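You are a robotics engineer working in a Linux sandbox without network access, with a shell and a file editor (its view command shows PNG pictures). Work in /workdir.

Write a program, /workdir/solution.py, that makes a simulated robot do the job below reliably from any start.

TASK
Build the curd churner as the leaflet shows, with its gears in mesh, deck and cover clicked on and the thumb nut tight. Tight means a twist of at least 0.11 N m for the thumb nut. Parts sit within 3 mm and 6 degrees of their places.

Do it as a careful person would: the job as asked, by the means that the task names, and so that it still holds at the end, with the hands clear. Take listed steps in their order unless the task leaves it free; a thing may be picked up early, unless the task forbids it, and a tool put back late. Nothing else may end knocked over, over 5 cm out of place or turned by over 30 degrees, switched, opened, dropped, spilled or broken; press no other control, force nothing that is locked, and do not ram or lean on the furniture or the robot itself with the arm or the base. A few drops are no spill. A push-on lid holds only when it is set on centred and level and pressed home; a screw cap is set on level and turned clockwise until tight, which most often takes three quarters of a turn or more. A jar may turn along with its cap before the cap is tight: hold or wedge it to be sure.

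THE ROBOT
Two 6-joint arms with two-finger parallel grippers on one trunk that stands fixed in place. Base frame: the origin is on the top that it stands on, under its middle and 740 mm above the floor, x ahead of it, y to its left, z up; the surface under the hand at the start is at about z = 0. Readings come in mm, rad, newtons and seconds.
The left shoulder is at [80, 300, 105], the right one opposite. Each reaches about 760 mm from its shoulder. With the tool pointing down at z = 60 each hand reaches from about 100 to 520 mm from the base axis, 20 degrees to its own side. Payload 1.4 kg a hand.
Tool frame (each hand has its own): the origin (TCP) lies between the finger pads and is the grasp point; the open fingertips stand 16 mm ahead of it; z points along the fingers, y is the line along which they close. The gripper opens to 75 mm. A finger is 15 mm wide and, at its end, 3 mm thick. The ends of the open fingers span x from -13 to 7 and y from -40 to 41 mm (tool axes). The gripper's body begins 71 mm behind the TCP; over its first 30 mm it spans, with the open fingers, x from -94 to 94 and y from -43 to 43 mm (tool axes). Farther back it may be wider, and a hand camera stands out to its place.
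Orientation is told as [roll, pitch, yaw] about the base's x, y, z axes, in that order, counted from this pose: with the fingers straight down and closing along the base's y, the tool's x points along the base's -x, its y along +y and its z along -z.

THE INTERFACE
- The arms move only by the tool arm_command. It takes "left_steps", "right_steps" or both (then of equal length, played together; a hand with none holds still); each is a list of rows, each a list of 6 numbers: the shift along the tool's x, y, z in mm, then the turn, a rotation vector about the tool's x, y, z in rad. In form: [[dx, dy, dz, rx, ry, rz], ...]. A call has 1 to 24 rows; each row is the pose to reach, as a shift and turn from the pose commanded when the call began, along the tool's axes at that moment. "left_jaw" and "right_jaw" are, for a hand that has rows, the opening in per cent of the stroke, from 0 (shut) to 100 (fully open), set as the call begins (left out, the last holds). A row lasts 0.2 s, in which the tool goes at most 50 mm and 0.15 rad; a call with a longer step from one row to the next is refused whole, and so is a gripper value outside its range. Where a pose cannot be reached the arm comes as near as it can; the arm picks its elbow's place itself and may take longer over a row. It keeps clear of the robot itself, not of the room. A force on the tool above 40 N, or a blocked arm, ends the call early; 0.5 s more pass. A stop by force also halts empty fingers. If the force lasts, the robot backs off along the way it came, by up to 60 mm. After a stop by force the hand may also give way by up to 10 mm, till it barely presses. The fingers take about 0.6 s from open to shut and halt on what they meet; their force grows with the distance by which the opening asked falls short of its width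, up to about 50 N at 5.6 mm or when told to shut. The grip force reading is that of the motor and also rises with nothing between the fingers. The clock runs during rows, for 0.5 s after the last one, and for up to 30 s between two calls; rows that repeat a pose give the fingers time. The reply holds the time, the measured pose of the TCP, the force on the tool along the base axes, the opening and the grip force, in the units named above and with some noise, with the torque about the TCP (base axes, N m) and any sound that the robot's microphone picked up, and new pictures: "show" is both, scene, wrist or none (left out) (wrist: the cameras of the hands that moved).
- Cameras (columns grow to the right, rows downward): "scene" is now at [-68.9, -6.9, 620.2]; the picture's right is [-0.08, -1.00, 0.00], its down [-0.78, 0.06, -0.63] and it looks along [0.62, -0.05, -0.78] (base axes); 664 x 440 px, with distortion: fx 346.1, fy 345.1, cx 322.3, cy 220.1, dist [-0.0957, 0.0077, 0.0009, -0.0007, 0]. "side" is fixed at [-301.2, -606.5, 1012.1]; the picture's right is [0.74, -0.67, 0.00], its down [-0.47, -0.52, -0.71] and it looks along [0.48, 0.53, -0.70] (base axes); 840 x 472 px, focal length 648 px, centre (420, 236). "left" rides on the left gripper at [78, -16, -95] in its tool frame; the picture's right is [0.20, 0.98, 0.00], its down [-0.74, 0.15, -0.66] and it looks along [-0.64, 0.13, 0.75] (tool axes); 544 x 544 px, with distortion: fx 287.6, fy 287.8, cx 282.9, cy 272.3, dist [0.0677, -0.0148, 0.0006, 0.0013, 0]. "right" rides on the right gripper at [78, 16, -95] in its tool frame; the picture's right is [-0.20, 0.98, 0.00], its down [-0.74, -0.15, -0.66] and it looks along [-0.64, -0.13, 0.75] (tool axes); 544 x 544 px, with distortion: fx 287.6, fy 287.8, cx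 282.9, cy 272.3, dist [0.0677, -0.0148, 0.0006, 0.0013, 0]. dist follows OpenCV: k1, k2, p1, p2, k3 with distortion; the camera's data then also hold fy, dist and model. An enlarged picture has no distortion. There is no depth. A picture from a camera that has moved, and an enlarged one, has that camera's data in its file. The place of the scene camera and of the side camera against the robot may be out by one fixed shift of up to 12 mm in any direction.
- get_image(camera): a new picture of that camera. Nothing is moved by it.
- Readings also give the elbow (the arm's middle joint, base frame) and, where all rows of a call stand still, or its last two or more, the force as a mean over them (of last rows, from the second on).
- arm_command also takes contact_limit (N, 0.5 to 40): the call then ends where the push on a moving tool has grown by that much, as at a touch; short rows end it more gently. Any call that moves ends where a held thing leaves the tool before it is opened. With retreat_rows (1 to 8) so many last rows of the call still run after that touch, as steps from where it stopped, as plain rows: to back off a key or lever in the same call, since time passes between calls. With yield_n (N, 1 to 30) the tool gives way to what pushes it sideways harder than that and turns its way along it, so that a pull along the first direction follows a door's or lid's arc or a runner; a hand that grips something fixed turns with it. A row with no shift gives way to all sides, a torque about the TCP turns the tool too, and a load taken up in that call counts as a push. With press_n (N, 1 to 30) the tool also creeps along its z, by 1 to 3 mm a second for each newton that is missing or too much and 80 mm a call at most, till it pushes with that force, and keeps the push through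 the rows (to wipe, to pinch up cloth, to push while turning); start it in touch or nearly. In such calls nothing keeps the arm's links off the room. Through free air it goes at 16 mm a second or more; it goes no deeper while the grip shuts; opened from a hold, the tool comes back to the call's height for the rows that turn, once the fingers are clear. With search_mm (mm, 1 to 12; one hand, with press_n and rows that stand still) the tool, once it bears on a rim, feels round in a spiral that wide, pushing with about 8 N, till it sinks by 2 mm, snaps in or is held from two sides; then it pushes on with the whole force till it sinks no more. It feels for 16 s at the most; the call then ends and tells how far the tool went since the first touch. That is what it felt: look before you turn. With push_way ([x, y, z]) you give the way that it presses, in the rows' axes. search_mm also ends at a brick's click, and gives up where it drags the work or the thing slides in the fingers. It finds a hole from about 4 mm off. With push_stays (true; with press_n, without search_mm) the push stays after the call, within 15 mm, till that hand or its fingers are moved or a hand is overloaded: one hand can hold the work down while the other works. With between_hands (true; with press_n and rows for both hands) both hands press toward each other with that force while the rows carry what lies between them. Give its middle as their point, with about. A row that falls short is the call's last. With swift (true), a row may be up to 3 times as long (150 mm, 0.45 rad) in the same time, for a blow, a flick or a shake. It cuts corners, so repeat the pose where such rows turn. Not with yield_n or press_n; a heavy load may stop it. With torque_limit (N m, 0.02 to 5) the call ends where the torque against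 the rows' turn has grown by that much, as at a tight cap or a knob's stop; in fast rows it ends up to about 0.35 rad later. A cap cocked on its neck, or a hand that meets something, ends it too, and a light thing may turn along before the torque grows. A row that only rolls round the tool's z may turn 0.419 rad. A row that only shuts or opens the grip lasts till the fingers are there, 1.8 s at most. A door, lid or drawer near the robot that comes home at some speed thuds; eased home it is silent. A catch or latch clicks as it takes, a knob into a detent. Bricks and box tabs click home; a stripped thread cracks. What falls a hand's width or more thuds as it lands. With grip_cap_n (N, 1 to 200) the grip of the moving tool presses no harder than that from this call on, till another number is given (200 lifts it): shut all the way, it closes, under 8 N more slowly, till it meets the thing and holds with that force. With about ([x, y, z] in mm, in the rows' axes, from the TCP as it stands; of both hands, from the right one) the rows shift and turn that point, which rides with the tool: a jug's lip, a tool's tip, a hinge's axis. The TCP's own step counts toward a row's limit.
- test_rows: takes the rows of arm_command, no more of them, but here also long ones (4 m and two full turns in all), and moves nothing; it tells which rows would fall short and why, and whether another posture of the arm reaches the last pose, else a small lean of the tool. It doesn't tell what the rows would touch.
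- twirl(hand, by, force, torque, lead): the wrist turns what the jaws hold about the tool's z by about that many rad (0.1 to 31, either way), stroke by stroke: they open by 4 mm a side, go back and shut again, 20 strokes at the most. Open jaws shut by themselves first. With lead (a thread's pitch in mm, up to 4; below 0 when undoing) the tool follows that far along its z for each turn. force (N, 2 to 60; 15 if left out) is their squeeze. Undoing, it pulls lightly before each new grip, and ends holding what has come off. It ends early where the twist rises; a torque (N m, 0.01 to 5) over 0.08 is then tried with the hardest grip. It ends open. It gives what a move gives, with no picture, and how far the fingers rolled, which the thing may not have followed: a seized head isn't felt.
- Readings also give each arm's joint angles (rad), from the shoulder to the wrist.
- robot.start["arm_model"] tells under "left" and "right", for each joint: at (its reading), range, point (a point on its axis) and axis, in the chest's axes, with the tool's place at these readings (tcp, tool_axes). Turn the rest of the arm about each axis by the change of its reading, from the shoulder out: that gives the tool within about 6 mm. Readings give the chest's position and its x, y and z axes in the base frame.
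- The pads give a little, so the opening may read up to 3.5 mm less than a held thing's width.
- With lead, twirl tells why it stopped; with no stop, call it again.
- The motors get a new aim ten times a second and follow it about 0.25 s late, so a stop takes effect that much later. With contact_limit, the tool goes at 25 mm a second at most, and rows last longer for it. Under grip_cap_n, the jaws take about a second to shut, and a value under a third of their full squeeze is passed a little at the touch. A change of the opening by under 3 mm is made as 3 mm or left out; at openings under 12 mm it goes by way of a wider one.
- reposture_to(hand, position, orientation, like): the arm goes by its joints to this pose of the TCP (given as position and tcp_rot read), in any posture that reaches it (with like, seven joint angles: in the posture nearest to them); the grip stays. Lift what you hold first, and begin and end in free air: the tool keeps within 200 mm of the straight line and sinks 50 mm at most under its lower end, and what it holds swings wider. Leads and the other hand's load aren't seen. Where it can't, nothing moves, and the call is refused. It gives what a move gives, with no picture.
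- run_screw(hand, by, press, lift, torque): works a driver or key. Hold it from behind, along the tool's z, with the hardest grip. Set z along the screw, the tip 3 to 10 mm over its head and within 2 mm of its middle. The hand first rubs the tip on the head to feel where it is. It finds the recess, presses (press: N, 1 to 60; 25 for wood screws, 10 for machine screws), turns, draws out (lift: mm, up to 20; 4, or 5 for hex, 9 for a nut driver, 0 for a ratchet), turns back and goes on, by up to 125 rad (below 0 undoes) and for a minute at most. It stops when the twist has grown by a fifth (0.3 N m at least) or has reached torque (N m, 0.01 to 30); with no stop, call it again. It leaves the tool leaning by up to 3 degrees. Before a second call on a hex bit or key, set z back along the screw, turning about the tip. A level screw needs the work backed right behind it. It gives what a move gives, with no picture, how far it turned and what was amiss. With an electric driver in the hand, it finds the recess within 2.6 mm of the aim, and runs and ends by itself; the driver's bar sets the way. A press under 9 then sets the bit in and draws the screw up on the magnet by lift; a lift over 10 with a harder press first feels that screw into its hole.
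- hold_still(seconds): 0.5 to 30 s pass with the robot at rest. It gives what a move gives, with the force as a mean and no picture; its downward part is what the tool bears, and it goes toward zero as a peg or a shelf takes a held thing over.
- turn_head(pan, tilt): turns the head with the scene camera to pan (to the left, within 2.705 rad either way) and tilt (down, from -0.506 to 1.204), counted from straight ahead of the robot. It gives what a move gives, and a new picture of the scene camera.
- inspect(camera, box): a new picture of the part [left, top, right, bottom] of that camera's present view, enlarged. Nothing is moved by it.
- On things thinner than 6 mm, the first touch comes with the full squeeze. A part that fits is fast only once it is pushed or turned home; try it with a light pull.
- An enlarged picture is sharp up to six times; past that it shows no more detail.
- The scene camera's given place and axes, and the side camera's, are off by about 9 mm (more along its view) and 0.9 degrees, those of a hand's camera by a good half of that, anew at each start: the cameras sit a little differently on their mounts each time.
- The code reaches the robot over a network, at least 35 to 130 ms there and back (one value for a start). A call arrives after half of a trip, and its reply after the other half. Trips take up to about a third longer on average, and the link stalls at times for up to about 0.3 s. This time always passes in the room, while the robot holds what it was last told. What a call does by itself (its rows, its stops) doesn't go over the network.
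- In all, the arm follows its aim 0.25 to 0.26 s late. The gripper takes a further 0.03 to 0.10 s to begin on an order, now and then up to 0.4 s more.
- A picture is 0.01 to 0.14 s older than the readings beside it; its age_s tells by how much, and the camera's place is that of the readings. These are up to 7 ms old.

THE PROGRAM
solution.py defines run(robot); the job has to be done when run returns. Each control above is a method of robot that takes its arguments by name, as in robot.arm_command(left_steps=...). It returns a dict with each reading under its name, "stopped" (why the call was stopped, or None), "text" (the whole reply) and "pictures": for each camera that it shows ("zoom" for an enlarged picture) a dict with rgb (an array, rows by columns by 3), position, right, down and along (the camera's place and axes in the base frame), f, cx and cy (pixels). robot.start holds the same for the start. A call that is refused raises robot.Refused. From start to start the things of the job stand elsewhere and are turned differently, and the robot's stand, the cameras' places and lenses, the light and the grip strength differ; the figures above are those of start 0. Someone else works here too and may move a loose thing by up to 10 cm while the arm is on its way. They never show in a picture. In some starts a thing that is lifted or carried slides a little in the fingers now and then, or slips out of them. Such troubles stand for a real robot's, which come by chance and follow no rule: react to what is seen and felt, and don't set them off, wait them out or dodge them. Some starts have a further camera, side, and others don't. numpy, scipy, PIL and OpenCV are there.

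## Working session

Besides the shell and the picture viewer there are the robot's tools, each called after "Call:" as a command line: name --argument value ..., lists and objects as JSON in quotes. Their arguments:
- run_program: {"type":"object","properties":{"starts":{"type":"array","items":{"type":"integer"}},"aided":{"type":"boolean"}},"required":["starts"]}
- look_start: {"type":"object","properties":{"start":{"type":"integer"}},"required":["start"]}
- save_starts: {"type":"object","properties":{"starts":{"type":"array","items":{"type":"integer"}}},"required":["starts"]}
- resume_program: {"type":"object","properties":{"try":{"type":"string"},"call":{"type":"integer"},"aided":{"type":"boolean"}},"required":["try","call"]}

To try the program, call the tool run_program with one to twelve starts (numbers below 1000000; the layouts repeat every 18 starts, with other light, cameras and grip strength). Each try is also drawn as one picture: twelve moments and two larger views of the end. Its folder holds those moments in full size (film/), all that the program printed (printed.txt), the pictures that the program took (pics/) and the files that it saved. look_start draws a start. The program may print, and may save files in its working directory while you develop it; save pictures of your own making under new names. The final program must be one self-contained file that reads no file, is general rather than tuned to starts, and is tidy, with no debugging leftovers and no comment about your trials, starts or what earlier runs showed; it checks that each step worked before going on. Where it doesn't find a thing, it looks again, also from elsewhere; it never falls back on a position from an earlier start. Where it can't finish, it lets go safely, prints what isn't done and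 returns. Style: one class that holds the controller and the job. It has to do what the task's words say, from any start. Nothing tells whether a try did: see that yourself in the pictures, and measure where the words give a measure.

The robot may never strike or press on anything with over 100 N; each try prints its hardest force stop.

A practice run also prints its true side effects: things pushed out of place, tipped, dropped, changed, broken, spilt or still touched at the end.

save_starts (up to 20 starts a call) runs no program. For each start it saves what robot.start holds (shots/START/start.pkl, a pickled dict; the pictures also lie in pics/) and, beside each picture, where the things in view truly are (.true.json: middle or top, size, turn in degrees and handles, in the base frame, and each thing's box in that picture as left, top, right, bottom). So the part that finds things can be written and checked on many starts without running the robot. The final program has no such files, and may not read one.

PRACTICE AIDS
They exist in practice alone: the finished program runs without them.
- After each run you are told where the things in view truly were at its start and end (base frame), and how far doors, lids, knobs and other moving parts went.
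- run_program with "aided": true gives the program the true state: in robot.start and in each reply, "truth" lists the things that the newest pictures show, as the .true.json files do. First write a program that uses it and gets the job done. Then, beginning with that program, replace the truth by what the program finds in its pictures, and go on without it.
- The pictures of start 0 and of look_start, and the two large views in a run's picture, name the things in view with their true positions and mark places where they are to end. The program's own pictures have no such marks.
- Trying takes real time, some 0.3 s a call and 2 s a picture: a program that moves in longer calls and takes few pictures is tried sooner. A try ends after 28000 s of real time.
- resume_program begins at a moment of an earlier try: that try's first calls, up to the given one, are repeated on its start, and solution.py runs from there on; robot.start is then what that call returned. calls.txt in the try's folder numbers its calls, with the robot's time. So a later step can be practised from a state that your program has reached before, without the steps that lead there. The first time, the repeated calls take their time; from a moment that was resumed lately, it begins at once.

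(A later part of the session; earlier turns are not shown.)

```bash
cd /workdir && ls && wc -l job.py plan.py find.py shapes.py kin.py vis.py final.py && cat kin.py && cat plan.py
```

```text
__pycache__
au.py
ba.py
build.py
c1.py
c2.py
c3.py
d1.py
d2.py
d3.py
d4.py
dev.py
dev_solution.py
ed.py
ex.py
f1.py
f2.py
f3.py
fake.py
final.py
final_050.py
find.py
find_v1.py
find_v44.py
g1.py
geo.py
harness.py
job.py
job_v1.py
job_v35.py
job_v41.py
job_v44.py
kin.py
kt.py
lay.pkl
lay0.pkl
lay1.pkl
lay10.pkl
lay11.pkl
lay12.pkl
lay13.pkl
lay14.pkl
lay15.pkl
lay16.pkl
lay17.pkl
lay2.pkl
lay3.pkl
lay4.pkl
lay5.pkl
lay6.pkl
lay7.pkl
lay8.pkl
lay9.pkl
lg.sh
lib.py
lo.sh
pics
plan.py
plan_v1.py
plan_v41.py
q1.py
q2.py
q3.py
rec.py
replay.py
rp.py
runs
sc.py
sc2.py
sc3.py
sc4.py
shapes.py
shapes_v1.py
shots
sim.py
solution.py
st.py
start0
t1.py
t10.py
t11.py
t12.py
t13.py
t2.py
t20.py
t21.py
t22.py
t3.py
t3a.txt
t3b.py
t3b.txt
t3c.py
t3d.py
t4.py
t5.py
t6.py
t7.py
t8.py
t9.py
tile.py
v
vis.py
   953 job.py
   196 plan.py
   289 find.py
   141 shapes.py
   131 kin.py
   287 vis.py
  1992 final.py
  3989 total
from vis import *

JOINTS = [0, 1, 3, 4, 5, 6]
STIFFNESS = np.array([80, 80, 80, 10, 10, 10.0])  # N m for each rad that a joint trails its aim
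STICTION = np.array([0.0055, 0.011, 0.008, 0.007, 0.0055, 0.0065])  # rad that it trails for friction
ZEROS, BASE, MOUNT, PLAY, FLEX, LOCAL = (slice(first, first + 6) for first in range(0, 36, 6))
ERROR_SIZES = np.r_[0.02, 0.02, 0.02, 0.045, 0.045, 0.05,
                    10, 10, 4, 0.015, 0.015, 0.001,
                    5, 5, 5, 0.006, 0.006, 0.006,
                    0.003, 0.0005, 0.0005, 0.001, 0.001, 0.001,
                    0.002, 0.002, 0.002, 0.012, 0.012, 0.012,
                    0.0025, 0.0025, 0.0025, 0.004, 0.004, 0.004]


def new_arm(start, hand):
    """An arm's geometry, with the estimate of how it differs from its readings."""
    model, chest = start['arm_model'][hand], np.array(start['chest position'])
    left, _, right = np.linalg.svd(np.array(model['tool_axes']).T)
    arm = Record(hand=hand, at=np.array(model['at'])[JOINTS], limits=np.array(model['range'])[JOINTS].T,
                 points=np.array(model['point'])[JOINTS] + chest, axes=unit(np.array(model['axis'])[JOINTS]),
                 tool=frame(model['tcp'] + chest, left @ right),
                 errors=np.zeros(len(ERROR_SIZES)), doubt=np.diag(ERROR_SIZES ** 2), ways=np.zeros(6))
    across, ahead, roll = arm.axes[1], unit(np.cross(arm.axes[5], arm.axes[1])), arm.axes[5]
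    wrist = arm.points[5] + roll * ((arm.points[4] - arm.points[5]) @ roll)
    arm.wrist = carry(inverse(arm.tool), wrist)
    arm.lengths = np.linalg.norm(np.cross(np.diff([*arm.points[1:4], wrist], axis=0), across), axis=1)
    arm.shoulder = np.array([np.linalg.norm((arm.points[1] - arm.points[0])[:2]), arm.points[1, 2]])
    ahead *= np.sign(ahead @ np.cross(across, Z))
    arm.signs = np.sign((arm.axes * [Z, across, across, across, ahead, arm.tool[:3, 2]]).sum(1))
    arm.zeros = arm.at - arm.signs * link_angles(arm, arm.tool)
    return arm


def link_angles(arm, tools):
    """The angles between the links that bring the tool to the given poses; nan where they are out of reach."""
    wrist = tools[..., :3, :3] @ arm.wrist + tools[..., :3, 3] - [*arm.points[0, :2], arm.shoulder[1]]
    out, along, back = unit(wrist * [1, 1, 0]), tools[..., :3, 2], -tools[..., :3, 0]
    across = np.cross(Z, out)
    ahead = unit(np.cross(along, across))
    link = np.cross(across, ahead)
    upper, fore, last = arm.lengths
    span = wrist - arm.shoulder[0] * out - last * link
    length = np.linalg.norm(span, axis=-1)

    def angle(one, other, axis):
        return np.arctan2((np.cross(one, other) * axis).sum(-1), (one * other).sum(-1))

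    with np.errstate(invalid='ignore'):
        rise = np.arccos((length ** 2 + upper ** 2 - fore ** 2) / (2 * length * upper))
        fall = np.arccos((length ** 2 + fore ** 2 - upper ** 2) / (2 * length * fore))
    slope = angle(out, span, across)
    return np.stack([angle(X, out, Z), slope - rise, rise + fall, angle(out, ahead, across) - slope - fall,
                     angle(link, along, ahead), angle(ahead, back, along)], -1)


def joints_for(arm, tools):
    return arm.zeros + arm.signs * link_angles(arm, tools)


def chain(arm, joints):
    """The tool's pose at some joint angles, and a point on each joint's axis with its direction."""
    pose, points, axes = np.broadcast_to(np.eye(4), (*joints.shape[:-1], 4, 4)), [], []
    for point, (x, y, z), angle in zip(arm.points, arm.axes, (joints - arm.at).T[..., None, None]):
        points.append(pose[..., :3, :3] @ point + pose[..., :3, 3])
        axes.append(pose[..., :3, :3] @ [x, y, z])
        screw = np.array([[0, -z, y], [z, 0, -x], [-y, x, 0], [0, 0, 0]]) @ np.c_[np.eye(3), -point]
        pose = pose @ (np.eye(4) + np.sin(angle) * screw + (1 - np.cos(angle)) * (screw @ screw))
    return pose @ arm.tool, np.array(points), np.array(axes)


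def weight_torques(arm, joints):
    """Roughly what each joint bears of the arm's weight, in N m."""
    tool, points, axes = chain(arm, joints)
    masses = np.array([0, 1.2, 1.0, 0.4, 0.4, 0.7])
    middles = np.array([points[0], points[1:3].mean(0), points[2:4].mean(0), *points[4:], carry(tool, [-40, 0, -90])])
    return np.array([masses[joint:] @ np.cross(middles[joint:] - points[joint], -9.81e-3 * Z) @ axes[joint]
                     for joint in range(6)])


def joint_errors(arm, joints, ways):
    errors = arm.errors
    return errors[ZEROS] + errors[PLAY] * ways + errors[FLEX] * weight_torques(arm, joints) + errors[LOCAL]


def base_shift(arm):
    return frame(arm.errors[BASE][:3]) @ spin(arm.errors[BASE][3:], arm.points[0])


def true_tool(arm, joints):
    return base_shift(arm) @ chain(arm, joints + joint_errors(arm, joints, arm.ways))[0]


def true_mount(arm):
    return nudged(arm.mount, arm.errors[MOUNT])


def readings_for(arm, tools, near):
    """The joint readings at which the tool truly has these poses, with the errors as they are near a posture."""
    return joints_for(arm, inverse(base_shift(arm)) @ tools) - joint_errors(arm, near, arm.ways)


def camera_slopes(arm, joints):
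    """The hand camera's true pose, and how it changes with each of the arm's errors."""
    tool, points, axes = chain(arm, joints + joint_errors(arm, joints, arm.ways))
    camera = tool @ true_mount(arm)
    by_joint = np.r_[np.cross(axes, camera[:3, 3] - points).T, axes.T]
    slopes = np.c_[by_joint, lever(points[0], camera[:3, 3]), np.kron(np.eye(2), tool[:3, :3]),
                   by_joint * arm.ways, by_joint * weight_torques(arm, joints), by_joint]
    return base_shift(arm) @ camera, slopes


def learn(arm, slopes, change, doubt):
    """Take in that a quantity with these slopes was found changed by so much, with so much doubt left."""
    before = slopes @ arm.doubt @ slopes.T
    gain = arm.doubt @ slopes.T @ np.linalg.inv(before)
    arm.errors = arm.errors + gain @ change
    arm.doubt = arm.doubt + gain @ (doubt - before) @ gain.T


def forget(arm, travel):
    """What was learnt about one posture fades as the joints travel (rad)."""
    kept = np.ones(len(ERROR_SIZES))
    kept[LOCAL] = np.exp(-travel / 0.6)
    arm.errors = arm.errors * kept
    arm.doubt = arm.doubt * np.outer(kept, kept) + np.diag((1 - kept ** 2) * ERROR_SIZES ** 2)


def lead_for_push(arm, joints, point, way=-Z):
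    """By how much the joints' aims must lead them to push through a point with one newton, down or some other way."""
    _, points, axes = chain(arm, joints)
    return 1e-3 * np.cross(axes, carry(inverse(base_shift(arm)), point) - points) @ way / STIFFNESS
from find import *

DOWN = np.diag([-1.0, 1.0, -1.0])
FINE_LEANS = np.radians([-40, -30, -20, -10, 0, 5, 10, 15, 20, 25, 32, 40])


def pointing(place, yaw=0.0, lean=0.0):
    """A tool pose with the fingers down, leaning away from the camera's side, then turned about the vertical."""
    return frame(place, turn(Z * yaw) @ turn(-Y * lean) @ DOWN)


def raised(pose, height):
    return frame(Z * height) @ pose


def tilt_of(pose):
    return np.arccos(np.clip(pose[2, 2], -1, 1))


def yaw_of(pose):
    return np.arctan2(pose[1, 0] - pose[0, 1], pose[0, 0] + pose[1, 1])


def wrapped(angle, period=2 * np.pi):
    return (angle + period / 2) % period - period / 2


def eased(arm, tools):
    """The same places of the tool, leaning outward as far as the wrist's pitch needs."""
    across, tools = unit(np.cross(tools[..., :3, 3] - arm.points[0], Z)), tools.copy()
    for _ in range(6):
        excess = np.nan_to_num(readings_for(arm, tools, arm.joints)[..., 3:4] - (arm.limits[1, 3] - 0.09), nan=0.1)
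        if excess.max() < 0.005:
            break
        leans = Rotation.from_rotvec(0.7 * excess * (excess >= 0.005) * across)
        tools[..., :3, :3] = leans.as_matrix() @ tools[..., :3, :3]
    return tools


def between(arm, start, goal, parts):
    """The tool's poses at some parts of the straight way from a start to a goal."""
    step = offset(goal, start)
    return eased(arm, np.array([nudged(start, step * part) for part in parts]))


def finger_balls(opening):
    """Balls (x, y, z, radius) that fill the fingers, in the tool's frame."""
    balls = []
    for z in (14.2, 9, 3, -4, -12, -22, -34, -47):
        near, far, inner, outer = (np.interp(z, FINGER[:, 0], column) for column in FINGER[:, 1:].T)
        radius = (outer - inner) / 2
        balls += [(x, side * (opening / 2 + inner + radius), z, radius)
                  for x in np.linspace(far + radius, near - radius, 4) for side in (1, -1)]
    return np.array(balls)


def hand_balls(arm, opening):
    balls = [(x, y, -72, 24) for x in (-76, -40, -4) for y in (-28, 0, 28)]
    balls += [(-44, 0, -120, 50), (-44, 0, -180, 50), (35, 0, -115, 30), (*arm.mount[:3, 3] + [4, 0, -4], 30)]
    return np.r_[balls, finger_balls(opening)]


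def gaps(points, things):
    """How far each point is from the nearest of the things."""
    least = np.full(points.shape[:-1], 200.0)
    for thing in things:
        x, y, z = np.moveaxis(carry(inverse(thing.pose), points), -1, 0)
        for at_x, at_y, half_x, half_y, corner, low, high, wall in thing.kind.blocks:
            along, across = np.abs(x - at_x) - half_x + corner, np.abs(y - at_y) - half_y + corner
            flat = np.hypot(np.maximum(along, 0), np.maximum(across, 0)) + np.minimum(np.maximum(along, across), 0)
            flat = np.abs(flat - corner + wall / 2) - wall / 2 if wall else flat - corner
            tall = np.maximum(low - z, z - high)
            gap = np.hypot(np.maximum(flat, 0), np.maximum(tall, 0)) + np.minimum(np.maximum(flat, tall), 0)
            least = np.minimum(least, gap)
    return least


def clearance(tools, balls, things):
    """For each pose of the tool, the least gap between its balls and the things."""
    centres = balls[:, :3] @ tools[:, :3, :3].transpose(0, 2, 1) + tools[:, None, :3, 3]
    return (gaps(centres, things) - balls[:, 3]).min(1)


def skin(kind):
    """Points all over the surface of a kind of thing."""
    low, high = kind.hull.min(0), kind.hull.max(0)
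    points = np.stack(np.meshgrid(*map(np.linspace, low, high, ((high - low) // 8).astype(int) + 2)), -1).reshape(-1, 3)
    return points[np.abs(gaps(points, [body(kind, frame())]) + 1) < 5]


def self_gap(arm, joints, opening, load=np.zeros((0, 3))):
    """For each set of joint angles, how far the hand and its load stay outside the room that the robot keeps free
    around its trunk, the feet of its arms and their upper links."""
    balls = np.array([(1, opening / 2 + 1.5, 6, -8), (-28, opening / 2, -27, 5), (-77, 44, -60, 5), (-11, 42, -57, 8),
                      (-90, 17, -113, 6), (-39, 18, -113, 18), (19, 8, -108, 0)])
    balls = np.r_[balls, balls * [1, -1, 1, 1], [[*arm.mount[:3, 3] * [1, 1.25, 1] + [2, 0, -25], 0]],
                  np.c_[load, np.full(len(load), -20)]]
    tools, points, _ = chain(arm, joints)
    centres = balls[:, :3] @ tools[:, :3, :3].transpose(0, 2, 1) + tools[:, None, :3, 3]
    own, other = arm.points[0] * [1, 1, 0], arm.points[0] * [1, -1, 0]
    rods = [(points[1][:, None], points[2][:, None], 62), (other + 105 * Z, other + 370 * Z, 66),
            (np.array([21, 0, 24]), np.array([-77, 0, 300]), 42), (0 * Z, Z, 82)]
    for foot in (own, other):
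        rods += [(foot + [3, -78, 37], foot + [3, 78, 37], 51), (foot, foot + 150 * Z, 53)]
    least = np.inf
    for start, end, radius in rods:
        way, away = end - start, centres - start
        along = np.clip((away * way).sum(-1) / (way * way).sum(-1), 0, 1)
        least = np.minimum(least, np.linalg.norm(away - along[..., None] * way, axis=-1) - radius)
    return (least - balls[:, 3]).min(1)


def aloft(arm, tool, height, opening, room):
    """The tool raised to a height, and moved aside as far as it needs to gain so much room from the robot."""
    def rooms(tools):
        return np.nan_to_num(self_gap(arm, readings_for(arm, tools, arm.joints), opening), nan=-50)

    lifted, parts = raised(tool, max(0, height - tool[2, 3])), np.linspace(0.25, 1, 4)
    wanted = room + (1 - parts) * min(rooms(tool[None])[0] - room, 0)
    for distance in range(0, 161, 20):
        ends = eased(arm, np.array([frame(shift) @ lifted for shift in ring(distance, 0, 8 if distance else 1)]))
        spare = [(rooms(between(arm, tool, end, parts)) - wanted).min() for end in ends]
        if max(spare) > 0:
            return ends[np.argmax(spare)]
    return eased(arm, lifted)


def grips_of(thing, fine):
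    """The ways to hold a thing from above: the tool's poses in its frame, the width and the point held, and a cost.

    The fine ones are those with which it can be put into its seat."""
    rows, level = [], np.arctan2(thing.pose[2, 1], thing.pose[2, 0])
    for rank, (x, width, low, high) in enumerate([*thing.kind.grips, *(() if fine else thing.kind.rough)]):
        for lean in FINE_LEANS if fine else np.radians(np.arange(-180, 180, 6)):
            dip, half, along = 5.5 * abs(np.sin(lean)), min(high - low, 22) / 2, np.cos(lean)
            deepest = (half - dip) / max(abs(along), 0.5)
            for depth in {np.clip(deepest, 3, most) for most in (11, 6)} if fine else (3, 7):
                height = max(high - half, low + dip + depth * along) if along > -0.5 else high - half
                pinch = np.array([x, 0, min(height, high - 1)])
                cost = 2 * rank + 0.1 * (half - depth) + 1.5 * fine * lean ** 2
                for yaw in level + np.arange(24) * np.pi / 12:
                    pose = pointing(pinch, yaw, lean) @ frame(Z * (depth - TIP))
                    slope, down = thing.pose[2, :3] @ pose[:3, 1:3]
                    if down < -0.45 and abs(slope) < (0.5 if fine else 0.1):
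                        rows.append((pose, width, pinch, cost + 3 * (1 + down) + 5 * slope ** 2))
    poses, widths, pinches, costs = (np.array([row[column] for row in rows]) for column in range(4))
    poses = poses.reshape(-1, 4, 4)
    for width in np.unique(widths):
        pinching = clearance(poses, finger_balls(width + 1), [body(thing.kind, frame())]) < 0
        costs[pinching & (widths == width)] = np.inf
    return Record(poses=poses, widths=widths, pinches=pinches, costs=costs)


def resting_poses(thing, spot, lean):
    """Poses of a thing tipped to a lean from the upright, turned in all ways, that touch the board at a spot."""
    tilt, hull, poses = tilt_of(thing.pose), thing.kind.hull, []
    headings = [thing.pose[:3, 2] * [1, 1, 0] + 1e-6 * X] if tilt < 2.9 else [X, Y, -X, -Y]
    for heading in headings:
        axes = turn(unit(np.cross(Z, heading)) * (lean - tilt)) @ thing.pose[:3, :3]
        points = hull @ axes.T
        foot = np.r_[(points.min(0) + points.max(0))[:2] / 2, points[:, 2].min()]
        poses += [frame(spot, yaw) @ frame(-foot, axes) for yaw in tipped(Z, *range(0, 360, 20))]
    return np.array(poses)


def strain(arm, tools):
    """A cost for how near these poses bring the arm to its limits; infinite where it can't take them."""
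    joints = readings_for(arm, tools, arm.joints)
    room = np.minimum(joints - arm.limits[0], arm.limits[1] - joints)
    reach = np.linalg.norm(tools[..., :2, 3] - arm.points[0, :2], axis=-1)
    cost = (25 * (np.maximum(0.25 - room, 0) ** 2).sum(-1)
            + 0.1 * joints[..., 5] ** 2 + 0.5 * np.cos(joints[..., 4]) ** 2
            + (np.maximum(reach - 330, 0) / 130) ** 2 + (np.maximum(200 - reach, 0) / 70) ** 2)
    return np.where((room > 0.1).all(-1), cost, np.inf)


def burden(arm, tools, openings, things, close, so_far):
    """Add to some costs the strain of these poses and their nearness to the robot and to things; the close things
    may be nearer."""
    cost = so_far + strain(arm, tools)
    for opening in np.unique(openings):
        chosen, balls = np.flatnonzero(np.isfinite(cost) & (openings == opening)), hand_balls(arm, opening)
        gap = 3 * clearance(tools[chosen], balls, close) + 3
        gap[gap > 2] = np.minimum(gap[gap > 2], clearance(tools[chosen[gap > 2]], balls, things))
        cost[chosen] += np.where(gap > 2, 12 / np.clip(gap, 1, 15), np.inf)
        chosen = chosen[gap > 2]
        gap = np.minimum(*(self_gap(arm, readings_for(arm, raised(tools[chosen], height), arm.joints), opening)
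                           for height in (0, 35)))
        cost[chosen] += np.where(gap > -6, 0.1 * np.maximum(22 - gap, 0) ** 2, np.inf)
    return cost


def above(tool, thing):
    """The tool raised till its fingertips are well clear of a thing."""
    top = carry(thing.pose, thing.kind.hull)[:, 2].max()
    return raised(tool, max(20, top + 16 - carry(tool, fingers(40).points)[:, 2].min()))
```

```bash
cd /workdir && sed -n 1,420p job.py
```

```text
from plan import *

FINE = (2.5, 2, 1.5, 1, 0.8, 0.6, 0.5, 0.4, 0.4)
SOUGHT = (DECK, JAR, BIG_GEAR, CRANK, COVER, NUT, SMALL_GEAR, BEATER)
LOOKOUTS = ((340, 260, -1.2), (300, 330, 0.2), (270, 200, 1.2), (215, 130, -1.5), (250, 250, -1.7))  # x, y, yaw
THREAD = 6.0  # mm that the nut runs down its post, one a turn
TIGHT = 0.36  # N m, as read; the wrist's own friction makes up to 0.15 of that
TROUBLES = (RuntimeError, ValueError, IndexError, cv2.error)  # a step that went wrong, or a fit with nothing to go on


def gate(height, mouth=(0, 0, 0), radius=0.0, tilt=0.0, aside=0.0, twist=0.0):
    """A place, so high above its seat, where a part has to find its way onto something.

    Where no chamfer leads it, the hole at mouth (part's frame) is offered tilted and a little aside, so that
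    its low edge catches and centres it. With twist, the part is turned to and fro till it drops (degrees)."""
    return Record(height=height, mouth=np.array(mouth, float), radius=radius, tilt=np.radians(tilt), aside=aside,
                  twist=np.radians(twist))


def step(kind, place, over, gates, yaws=(0,), stray=0):
    """A step of the leaflet, in the jar's frame.

    over: the height above its seat at which the part is free to move sideways; yaws: how it may be turned there;
    stray: how far it may turn by itself afterwards (degrees)."""
    return Record(kind=kind, place=place, over=over, gates=gates, yaws=np.radians(yaws),
                  stray=np.radians(stray), clicks=kind is DECK or kind is COVER, part=None, seat=None)


def leaflet():
    """The steps in their order. The yaws are those at which the gears' teeth fall between each other."""
    sides = [(pin, phase + np.arange(0, 360, 30)) for pin, phase in zip(PINS, (17.24, 12.76))]
    return [*(step(BEATER, (*pin, 7), 69, [gate(14)], yaws, 45) for pin, yaws in sides),
            step(DECK, (0, 0, 64.1), 33, [gate(19.6), gate(5.5, (0, 0, 0), 62, 1.8, 1.8)]),
            *(step(SMALL_GEAR, (*pin, 74.6), 24, [gate(15.5, twist=10)], yaws, 15) for pin, yaws in sides),
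            step(BIG_GEAR, (*POST, 74.6), 62, [gate(55.5), gate(45.5), gate(8, twist=3)],
                 np.array([0, 4, 9, 13, 17, 22]) * 360 / 26, 30),
            step(COVER, (0, 0, 89.8), 48,
                 [gate(25.6), gate(14.8, (*POST, 4.4), 9, 6.5, 0.9), gate(4.4, (*POST, 0), twist=1.2)]),
            step(CRANK, (*POST, 109.05), 28, [gate(10.8, (0, 0, 0), 8, 8, 0.9, 4)], stray=25),
            step(NUT, (*POST, 126.4), 12, [gate(3.7)], np.arange(0, 360, 15))]


def read_pose(reply, hand):
    return frame(reply[hand + '_position'], Rotation.from_euler('xyz', reply[hand + '_tcp_rot']).as_matrix() @ DOWN)


class Churner:
    """Builds the churner. Poses are 4 x 4 matrices in mm, in a base frame that is set right by the work board."""

    def __init__(self, robot):
        self.robot, self.reply, self.heard = robot, robot.start, ''
        self.arms = [new_arm(robot.start, hand) for hand in ('left', 'right')]
        self.lenses = dict(robot.start['pictures'])
        for arm in self.arms:
            arm.ordered = read_pose(robot.start, arm.hand)
            arm.mount = inverse(arm.ordered) @ as_view(self.lenses[arm.hand]).read
            arm.joints, arm.sag, arm.stick = joints_for(arm, arm.ordered), np.zeros(6), STICTION.copy()
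            arm.side, arm.held, arm.watching = np.sign(arm.points[0, 1]), None, False
        self.steps, self.loose, self.jar, self.board, self.tight = leaflet(), [], None, None, False
        self.heading, self.tried, self.refuted = np.zeros(3), [], []
        self.take(robot.start)

    # Moving the arms

    def ask(self, control, **arguments):
        try:
            return getattr(self.robot, control)(**arguments)
        except self.robot.Refused as refusal:
            raise RuntimeError('%s was refused: %s' % (control, refusal))

    def take(self, reply):
        """Take in the readings of a reply."""
        self.reply = reply
        self.heard += ''.join(line for line in reply['text'].split('\n') if line.startswith('heard'))
        if reply.get('stopped'): self.note('STOPPED', reply['stopped'][:90])  # dev
        if 'heard' in reply['text']: self.note([line for line in reply['text'].split('\n') if line.startswith('heard')][0])  # dev
        for arm in self.arms:
            joints = joints_for(arm, read_pose(reply, arm.hand))
            moved = np.where(np.abs(joints - arm.joints) > 0.003, joints - arm.joints, 0)
            arm.ways = np.where(moved != 0, np.sign(moved), arm.ways)
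            forget(arm, np.linalg.norm(moved))
            arm.joints, arm.opening = joints, reply[arm.hand + '_opening']

    def tool(self, arm):
        return true_tool(arm, arm.joints)

    def other(self, arm):
        return self.arms[arm is self.arms[0]]

    def reposture(self, arm, joints):
        """Give the arm an absolute aim, so that its commanded pose is known."""
        goal = chain(arm, np.clip(joints, *(arm.limits + [[0.04], [-0.04]])))[0]
        angles = Rotation.from_matrix(goal[:3, :3] @ DOWN).as_euler('xyz')
        self.take(self.ask('reposture_to', hand=arm.hand, position=goal[:3, 3].tolist(), orientation=angles.tolist()))
        arm.ordered = goal

    def drive(self, arm, aims, opening=None, **options):
        """Send the joints' aims as rows. Returns whether they ended at the torque asked; other stops are trouble."""
        if not np.isfinite(aims).all():
            raise RuntimeError('the %s hand cannot reach its goal' % arm.hand)
        poses, longest = [arm.ordered], np.array([45, 0.14]) * (2.5 if options.get('swift') else 1)
        for aim in aims:
            last, step = poses[-1], offset(chain(arm, np.clip(aim, *(arm.limits + [[0.04], [-0.04]])))[0], poses[-1])
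            count = int((np.linalg.norm(step.reshape(2, 3), axis=1) / longest).max()) + 1
            poses += [nudged(last, step * part / count) for part in range(1, count + 1)]
        if opening is not None:
            options[arm.hand + '_jaw'] = float(np.clip(opening / 0.75, 0, 100))
        for first in range(1, len(poses), 24):
            steps = [inverse(arm.ordered) @ pose for pose in poses[first:first + 24]]
            options[arm.hand + '_steps'] = [[*step[:3, 3].tolist(), *rotvec(step).tolist()] for step in steps]
            self.take(self.ask('arm_command', **options))
            arm.ordered, why = arm.ordered @ steps[-1], self.reply['stopped']
            if 'out of reach' in self.reply['text']:
                self.note('SHORT', [line for line in self.reply['text'].split('\n') if 'out of reach' in line][0][-110:])  # dev
                arm.ordered = read_pose(self.reply, arm.hand)
                self.reposture(arm, joints_for(arm, poses[first - 1]))
                raise RuntimeError('the %s hand does not get through' % arm.hand)
            if why:
                arm.ordered = read_pose(self.reply, arm.hand)
                self.reposture(arm, arm.joints + arm.sag)
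                if 'torque grew' in why:
                    return True
                raise RuntimeError(why)
        return False

    def follow(self, arm, path, free=True, pushes=0, **options):
        """Lead the joints' readings along a path, making up for their sag and friction; pushes add to the aims."""
        wanted, ways, aims = arm.joints, np.zeros(6), []
        for joints in path:
            moving = ~(np.abs(joints - wanted) < 0.0012)
            ways = np.where(moving, np.sign(joints - wanted), ways)
            wanted = np.where(moving, joints, wanted)
            aims.append(wanted + arm.sag + ways * arm.stick)
        stopped = self.drive(arm, np.array(aims) + pushes, **options)
        if free:
            short = np.clip(wanted - arm.joints, -0.012, 0.012) * np.abs(ways)
            arm.sag = np.clip(arm.sag + 0.3 * short, -0.05, 0.05)
            arm.stick = np.clip(arm.stick + 0.12 * short * ways, 0.4 * STICTION, 3 * STICTION)
        return stopped

    def swing(self, arm, goal, **options):
        """Move all joints evenly to their goal, easing in and out."""
        count = int(np.abs((goal - arm.joints) * [1, 1, 1, 0.8, 0.7, 0.6]).max() / 0.055) + 4
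        parts = (1 - np.cos(np.linspace(0, np.pi, count + 1)[1:])) / 2
        self.follow(arm, arm.joints + np.outer(parts, goal - arm.joints), **options)

    def glide(self, arm, goal, pace=8.0, **options):
        """Move the tool straight to its true goal, by about so many mm a row, leaning where the wrist needs it."""
        start = self.tool(arm)
        step = offset(goal, start)
        count = int(max(np.linalg.norm(step[:3]), 150 * np.linalg.norm(step[3:])) / pace) + 2
        tools = between(arm, start, goal, np.sin(np.linspace(0, np.pi / 2, count + 1)[1:]))
        self.follow(arm, readings_for(arm, tools, arm.joints), **options)

    def home_in(self, arm, goal, point, allowed=(0.5, 0.5, 1.2, 0.01, 0.01, 0.012), tries=4):
        """Bring the tool to its goal, judged at a point in the tool's frame, by moving as few joints as serve."""
        for _ in range(tries):
            miss = offset(goal @ frame(point), self.tool(arm) @ frame(point)) / allowed
            if np.abs(miss).max() < 1:
                break
            tool, points, axes = chain(arm, arm.joints)
            slopes = (np.c_[np.cross(axes, carry(tool, point) - points), axes] / allowed).T
            choices = []
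            for code in range(1, 64):
                used = slopes * (code >> np.arange(6) & 1)
                step = np.linalg.solve(used.T @ used + 1e-6 * np.eye(6), used.T @ miss)
                if not (np.abs(step[used.any(0)]) < 0.0013).any():
                    choices.append((np.sum((miss - used @ step) ** 2) + np.sum((0.0018 * used) ** 2), code, step))
            if choices:
                self.follow(arm, [arm.joints + min(choices)[2]] * 2)

    def route(self, arm, start, goal, opening):
        """The lowest clear way between two poses, as the two raised poses between which the joints move evenly."""
        load = carry(arm.grip, skin(arm.held.kind)) if arm.held else np.zeros((0, 3))
        balls = np.r_[hand_balls(arm, opening), finger_balls(opening / 2), finger_balls(0),
                      np.c_[load, np.full(len(load), 2)]]
        things = self.obstacles(arm.held) + [self.board] + [body(UNKNOWN, self.board.pose)] * bool(self.missing())
        best = Record(gap=3, ends=None)
        for room, height in product((35, 70, 8), np.arange(min(start[2, 3], goal[2, 3]), 320, 10)):
            ends = np.array([aloft(arm, pose, height, opening, room) for pose in (start, goal)])
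            first, last = readings_for(arm, ends, arm.joints)
            if np.isfinite(last - first).all():
                path = np.linspace(first, last, int(np.abs(last - first).max() / 0.03) + 2)
                tools = [true_tool(arm, joints) for joints in path]
                for pose, end in zip((start, goal), ends):
                    if np.linalg.norm((end - pose)[:2, 3]) > 1:
                        tools += list(between(arm, pose, end, (0.25, 0.5, 0.75)))
                gap = min(clearance(np.array(tools), balls, things).min(), self_gap(arm, path, opening, load).min() + 8)
                if gap > best.gap + 0.1:
                    best = Record(gap=gap, ends=ends)
                if gap > 14:
                    break
        if best.ends is None:
            raise RuntimeError('there is no clear way for the %s hand' % arm.hand)
        if best.gap < 14: self.note('ROUTE', best.gap)  # dev
        return best.ends

    def travel(self, arm, goal, opening=None):
        """Go up as far as needed, across, and down to a goal."""
        start, arm.watching = self.tool(arm), False
        first, last = self.route(arm, start, goal, max(arm.opening, opening or 0))
        if np.linalg.norm(offset(first, start)[:3]) > 1:
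            self.glide(arm, first, 12)
        self.swing(arm, readings_for(arm, last, arm.joints), opening=opening)
        if np.linalg.norm(offset(last, goal)[:3]) > 1:
            self.glide(arm, goal, 10)

    def park(self, arm):
        """Take a hand out of the way and out of sight."""
        rest = joints_for(arm, pointing([-20, 600 * arm.side, 230], 1.83 * arm.side, 0.45))
        if np.abs(arm.joints - rest).max() > 0.1:
            if self.board is None:
                self.swing(arm, rest)
            else:
                self.travel(arm, true_tool(arm, rest))

    def watch(self, arm):
        """Bring a free hand to where its camera sees the jar from the side."""
        if not arm.watching:
            place = self.jar.pose[:3, 3] + [0, 230 * arm.side, 160]
            self.travel(arm, eased(arm, pointing(place, -arm.side * np.pi / 2, 0.45)), 75)
            arm.watching = True

    def jaws(self, arm, opening):
        self.drive(arm, [joints_for(arm, arm.ordered)] * 4, opening=opening)

    def press(self, arm, force, point):
        """Push straight down through a point with so many newtons, and ease off again."""
        lead = force * lead_for_push(arm, arm.joints, point)
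        lead += arm.stick * np.clip(lead / arm.stick, -1, 1)
        rest = arm.joints + arm.sag
        self.drive(arm, rest + np.outer([0.2, 0.4, 0.6, 0.8, 1, 1], lead))
        self.note('press', force, self.reply[arm.hand + '_contact_force'])  # dev
        self.drive(arm, rest + np.outer([0.6, 0.3, 0.1], lead))
        forget(arm, force / 20)

    # Seeing

    def enlarge(self, camera, box):
        """An enlarged picture of a box, given in shares of the camera's view."""
        size = np.tile(self.lenses[camera]['rgb'].shape[1::-1], 2)
        return self.ask('inspect', camera=camera, box=np.round(box * size).astype(int).tolist())['pictures']['zoom']

    def zoom(self, camera, sights, margin):
        """An enlarged picture around some lines of sight (camera axes), with a margin in radians."""
        lens = self.lenses[camera]
        size = np.array(lens['rgb'].shape[1::-1])
        matrix = np.array([[lens['f'], 0, lens['cx']], [0, lens.get('fy', lens['f']), lens['cy']], [0, 0, 1]])
        flat = np.clip(sights[:, :2] / np.maximum(sights[:, 2:], 1e-3), -1.3, 1.3)
        pixels = cv2.projectPoints(np.c_[flat, np.ones(len(flat))], np.zeros(3), np.zeros(3), matrix,
                                   np.array(lens.get('dist', np.zeros(5)), float))[0][:, 0]
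        low, high = (pixels.min(0) - margin * lens['f']) / size, (pixels.max(0) + margin * lens['f']) / size
        half = np.clip((high - low).max(), 1 / 6, 1) / 2
        centre = np.clip((low + high) / 2, half, 1 - half)
        return self.enlarge(camera, np.r_[centre - half, centre + half])

    def mosaic(self, camera, lefts, tops, share, focal):
        boxes = [np.array([left, top, left + share, top + share]) for top in tops for left in lefts]
        return stitched([self.enlarge(camera, box) for box in boxes], focal)

    def panorama(self):
        """A sharp view of the whole work top."""
        return as_view(self.mosaic('scene', np.linspace(0, 0.7, 4), (0.29, 0.53), 0.3, 1100), self.head)

    def scene_view(self, things):
        points = np.concatenate([carry(thing.pose, thing.shape.points) for thing in things])
        return as_view(self.zoom('scene', carry(inverse(self.head.pose), points), 0.03), self.head)

    def hand_view(self, arm, thing, rig=None, margin=0.04):
        """A hand's view of a thing; its camera stands fixed unless a rig is given."""
        rig = rig or rig_at(self.tool(arm) @ true_mount(arm))
        doubt = 0 if rig.info is None else np.trace(np.linalg.inv(rig.info)[3:, 3:]) ** 0.5
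        sights = carry(inverse(rig.pose) @ thing.pose, thing.kind.hull)
        return as_view(self.zoom(arm.hand, sights, margin + 2 * doubt), rig)

    def hand_rig(self, arm):
        """The hand's camera, as loose as the arm's errors are in doubt."""
        forget(arm, 0.05)
        camera, slopes = camera_slopes(arm, arm.joints)
        return rig_at(camera, np.linalg.inv(slopes @ arm.doubt @ slopes.T), slopes=slopes)

    def things(self, *but):
        churner = [self.jar] + [step.part for step in self.steps if step.part] if self.jar else []
        return [thing for thing in churner + self.loose + self.pegs if not any(thing is other for other in but)]

    def obstacles(self, *but):
        backdrop = body(BACKDROP, self.board.pose @ frame((0, 160, -BOARD_TOP), turn(-X * 0.5)))
        return self.things(*but) + [body(STOCK, self.board.pose), backdrop]

    def blinds(self, *but):
        """All that may hide something: the things, and the robot itself."""
        hands = [blind(shape, self.tool(arm)) for arm in self.arms
                 for shape in (fingers(arm.opening, FINGER), HOUSING, BRACKET)]
        return self.things(*but) + hands + [blind(limbs(arm)) for arm in self.arms]

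    def casing(self):
        """The jar with what is clicked onto it, as one kind of thing."""
        parts = [body(JAR, frame())] + [body(step.kind, step.seat) for step in self.steps if step.part and step.clicks]
        shape = merged(parts, frame())
        return Record(**{**vars(JAR), 'shape': shape, 'hull': shape.points, 'mark': (0, 0, 45 if parts[1:] else 6)})

    def place_jar(self, pose):
        self.jar, self.heading = body(JAR, levelled(pose, BOARD_TOP)), pose[:3, 0]
        for step in self.steps:
            if step.part:
                step.part.pose = self.jar.pose @ step.seat

    def missing(self):
        """The kinds of the things whose places are not known, one for each thing."""
        counts = [sum(step.kind is kind and not step.part for step in self.steps) + (kind is JAR and not self.jar)
                  - sum(thing.kind is kind for thing in self.loose) for kind in SOUGHT]
        return [kind for kind, count in zip(SOUGHT, counts) for _ in range(count)]

    def get_bearings(self):
        """Turn the head to the work, and set its camera right by the board. Returns its view of the work top."""
        for pan, tilt in ((0.08, 0.98), (0.15, 0.95), (0.0, 1.01)):
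            self.take(self.ask('turn_head', pan=pan, tilt=tilt))
            self.lenses['scene'], self.head = self.reply['pictures']['scene'], None
            view = self.panorama()
            self.head, seen = loosen(view.rig, 12, 0.9), sight_board(view)
            board = loosen(body(BOARD, levelled(view.read @ seen, BOARD_TOP)), [200, 200, 0.01], [0.001, 0.001, 20])
            self.head.pose = board.pose @ inverse(seen)
            settle([view], [board], (3, 3, 3, 2.5, 2, 2, 1.5, 1, 1))
            self.note('board', agreement(view, board)[0], offset(self.head.pose, view.read) * [1, 1, 1, 57, 57, 57])  # dev
            if agreement(view, board)[0] > 0.25:
                self.board, self.head.info, board.info = board, None, None
                self.pegs = [body(PEG, board.pose @ frame((*peg, 0))) for peg in PEGS]
                return view
        raise RuntimeError('the work board is not seen')

    def survey(self, view, fallen):
        """Seek the missing things in a view of the work top; after trouble, also as they may lie after a fall."""
        masks, free = colour_masks(view, self.board), work_area(view)
        for sought in self.missing():
            blinds = self.blinds(*self.pegs)
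            for part in blinds:
                free &= 1 - cv2.dilate(silhouette(view, part), np.ones((7, 7)))
            looks = self.casing() if sought is JAR else sought
            mask = masks[sought.colour] & free
            refuted = [thing for thing in self.refuted if thing.kind is sought]
            share, thing = best_candidate(view, looks, mask, self.board, self.loose, refuted, blinds, fallen)
            self.note('found', sought.name, share, *([] if thing is None else [middle(thing), np.degrees(tilt_of(thing.pose))]))  # dev
            if share < sought.sure + (0 if view.rig is self.head else 0.08):
                continue
            if sought is JAR:
                self.place_jar(thing.pose @ spin(Z * np.pi * (thing.pose[:3, 0] @ self.heading < 0)))
            else:
                self.loose.append(thing)
        self.show([view], self.things(), 'survey', 0)  # dev

    def search(self):
        """Seek what the head does not see with the hands' cameras."""
        for (x, y, yaw), arm in product(LOOKOUTS, self.arms):
            if self.missing() and arm.held is None:
                self.travel(arm, eased(arm, pointing([x, y * arm.side, 190], yaw * arm.side)), 75)
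                self.find_arm(arm)
                picture = self.mosaic(arm.hand, (0, 0.45), (0, 0.45), 0.55, 520)
                self.survey(as_view(picture, rig_at(self.tool(arm) @ true_mount(arm))), True)
                self.park(arm)
        if not self.jar:
            raise RuntimeError('the jar is not found')

    def find_fingers(self, arm):
        """Learn how the hand's camera sits on the hand from where it sees the open fingers."""
        mount, slopes = true_mount(arm), np.eye(len(arm.errors))[MOUNT]
        rig = rig_at(mount, np.linalg.inv(arm.doubt[MOUNT, MOUNT]))
        tips, sight = body(kind('fingers', fingers(75), []), frame()), unit(TIP * Z - mount[:3, 3])
        view = as_view(self.zoom(arm.hand, carry(inverse(mount), fingers(75, FINGER[3:]).points), 0.1), rig)
        seen = matches(view, tips, [frame(sight * depth) for depth in range(-16, 17, 4)], 16, (), 0.8)
        share = place_camera(view, tips, seen[:5], FINE)
        self.show([view], [tips], 'fingers', offset(rig.pose, mount) * [1, 1, 1, 57, 57, 57])  # dev
        if share > 0.5:
            learn(arm, slopes, offset(rig.pose, mount), rig.doubt)
        return share > 0.5

    def find_arm(self, arm):
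        """Learn an arm's errors from where its camera sees everything on the board."""
        world = body(kind('world', merged([self.board, *self.things()], self.board.pose), []), self.board.pose)
        world.kind.hull, rig = JAR.hull, self.hand_rig(arm)
        view = as_view(self.enlarge(arm.hand, np.array([0, 0, 1, 1])), rig)
        hand = [blind(fingers(arm.opening, FINGER), self.tool(arm))]
        draws = np.random.default_rng(0).normal(size=(30, 6)) @ np.linalg.cholesky(np.linalg.inv(rig.info)).T
        poses = [rig.guess @ inverse(nudged(rig.guess, draw)) @ world.pose for draw in [np.zeros(6), *draws]]
        seen = matches(view, world, poses, 35, hand, 3)
        share = place_camera(view, world, seen[:5], (10, 8, 6, 5, 4, 3, *FINE[:6]), riders=hand)
        hand = [blind(hand[0].shape, rig.pose @ inverse(true_mount(arm)))]
        settle([view], [loosen(world, 0.7, 0.15)], FINE[3:], hand)
        self.show([view], [world], 'world', offset(rig.pose, rig.guess) * [1, 1, 1, 57, 57, 57], hand)  # dev
        if share > 0.55:
            learn(arm, rig.slopes, offset(rig.pose, rig.guess), rig.doubt)
        return share > 0.55

    def get_ready(self):
        """Clear the view, find everything, and learn how each arm differs from its readings."""
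        for arm in self.arms:
            for x, y in ((380, 300), (300, 500), (150, 550)):
                yaw = np.arctan2((y - 300) * arm.side, x - 80)
                self.reposture(arm, joints_for(arm, pointing([x, y * arm.side, 175], yaw, 0.3)))
                self.jaws(arm, 75)
                if self.find_fingers(arm):
                    break
            else:
                raise RuntimeError('the %s hand does not see its fingers' % arm.hand)
            self.park(arm)
        self.survey(self.get_bearings(), False)
        centre = (self.jar or self.board).pose[:3, 3]
        for arm in self.arms:
            way, seen = unit((centre - arm.points[0]) * [1, 1, 0]), 0
            for back, height, yaw in ((60, 170, 0), (60, 140, 0.8), (60, 140, -0.8), (120, 170, -0.4), (120, 170, 0.4),
                                      (170, 150, 0)):
                if seen < 3:
                    tool = pointing(centre - back * way + height * Z, np.arctan2(way[1], way[0]) + yaw, 0.2)
                    self.swing(arm, readings_for(arm, eased(arm, tool), arm.joints))
                    seen += self.find_arm(arm)
            if not seen:
                raise RuntimeError('the %s hand does not find its place' % arm.hand)
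            self.park(arm)
        self.search()

    def check_grip(self, arm):
```

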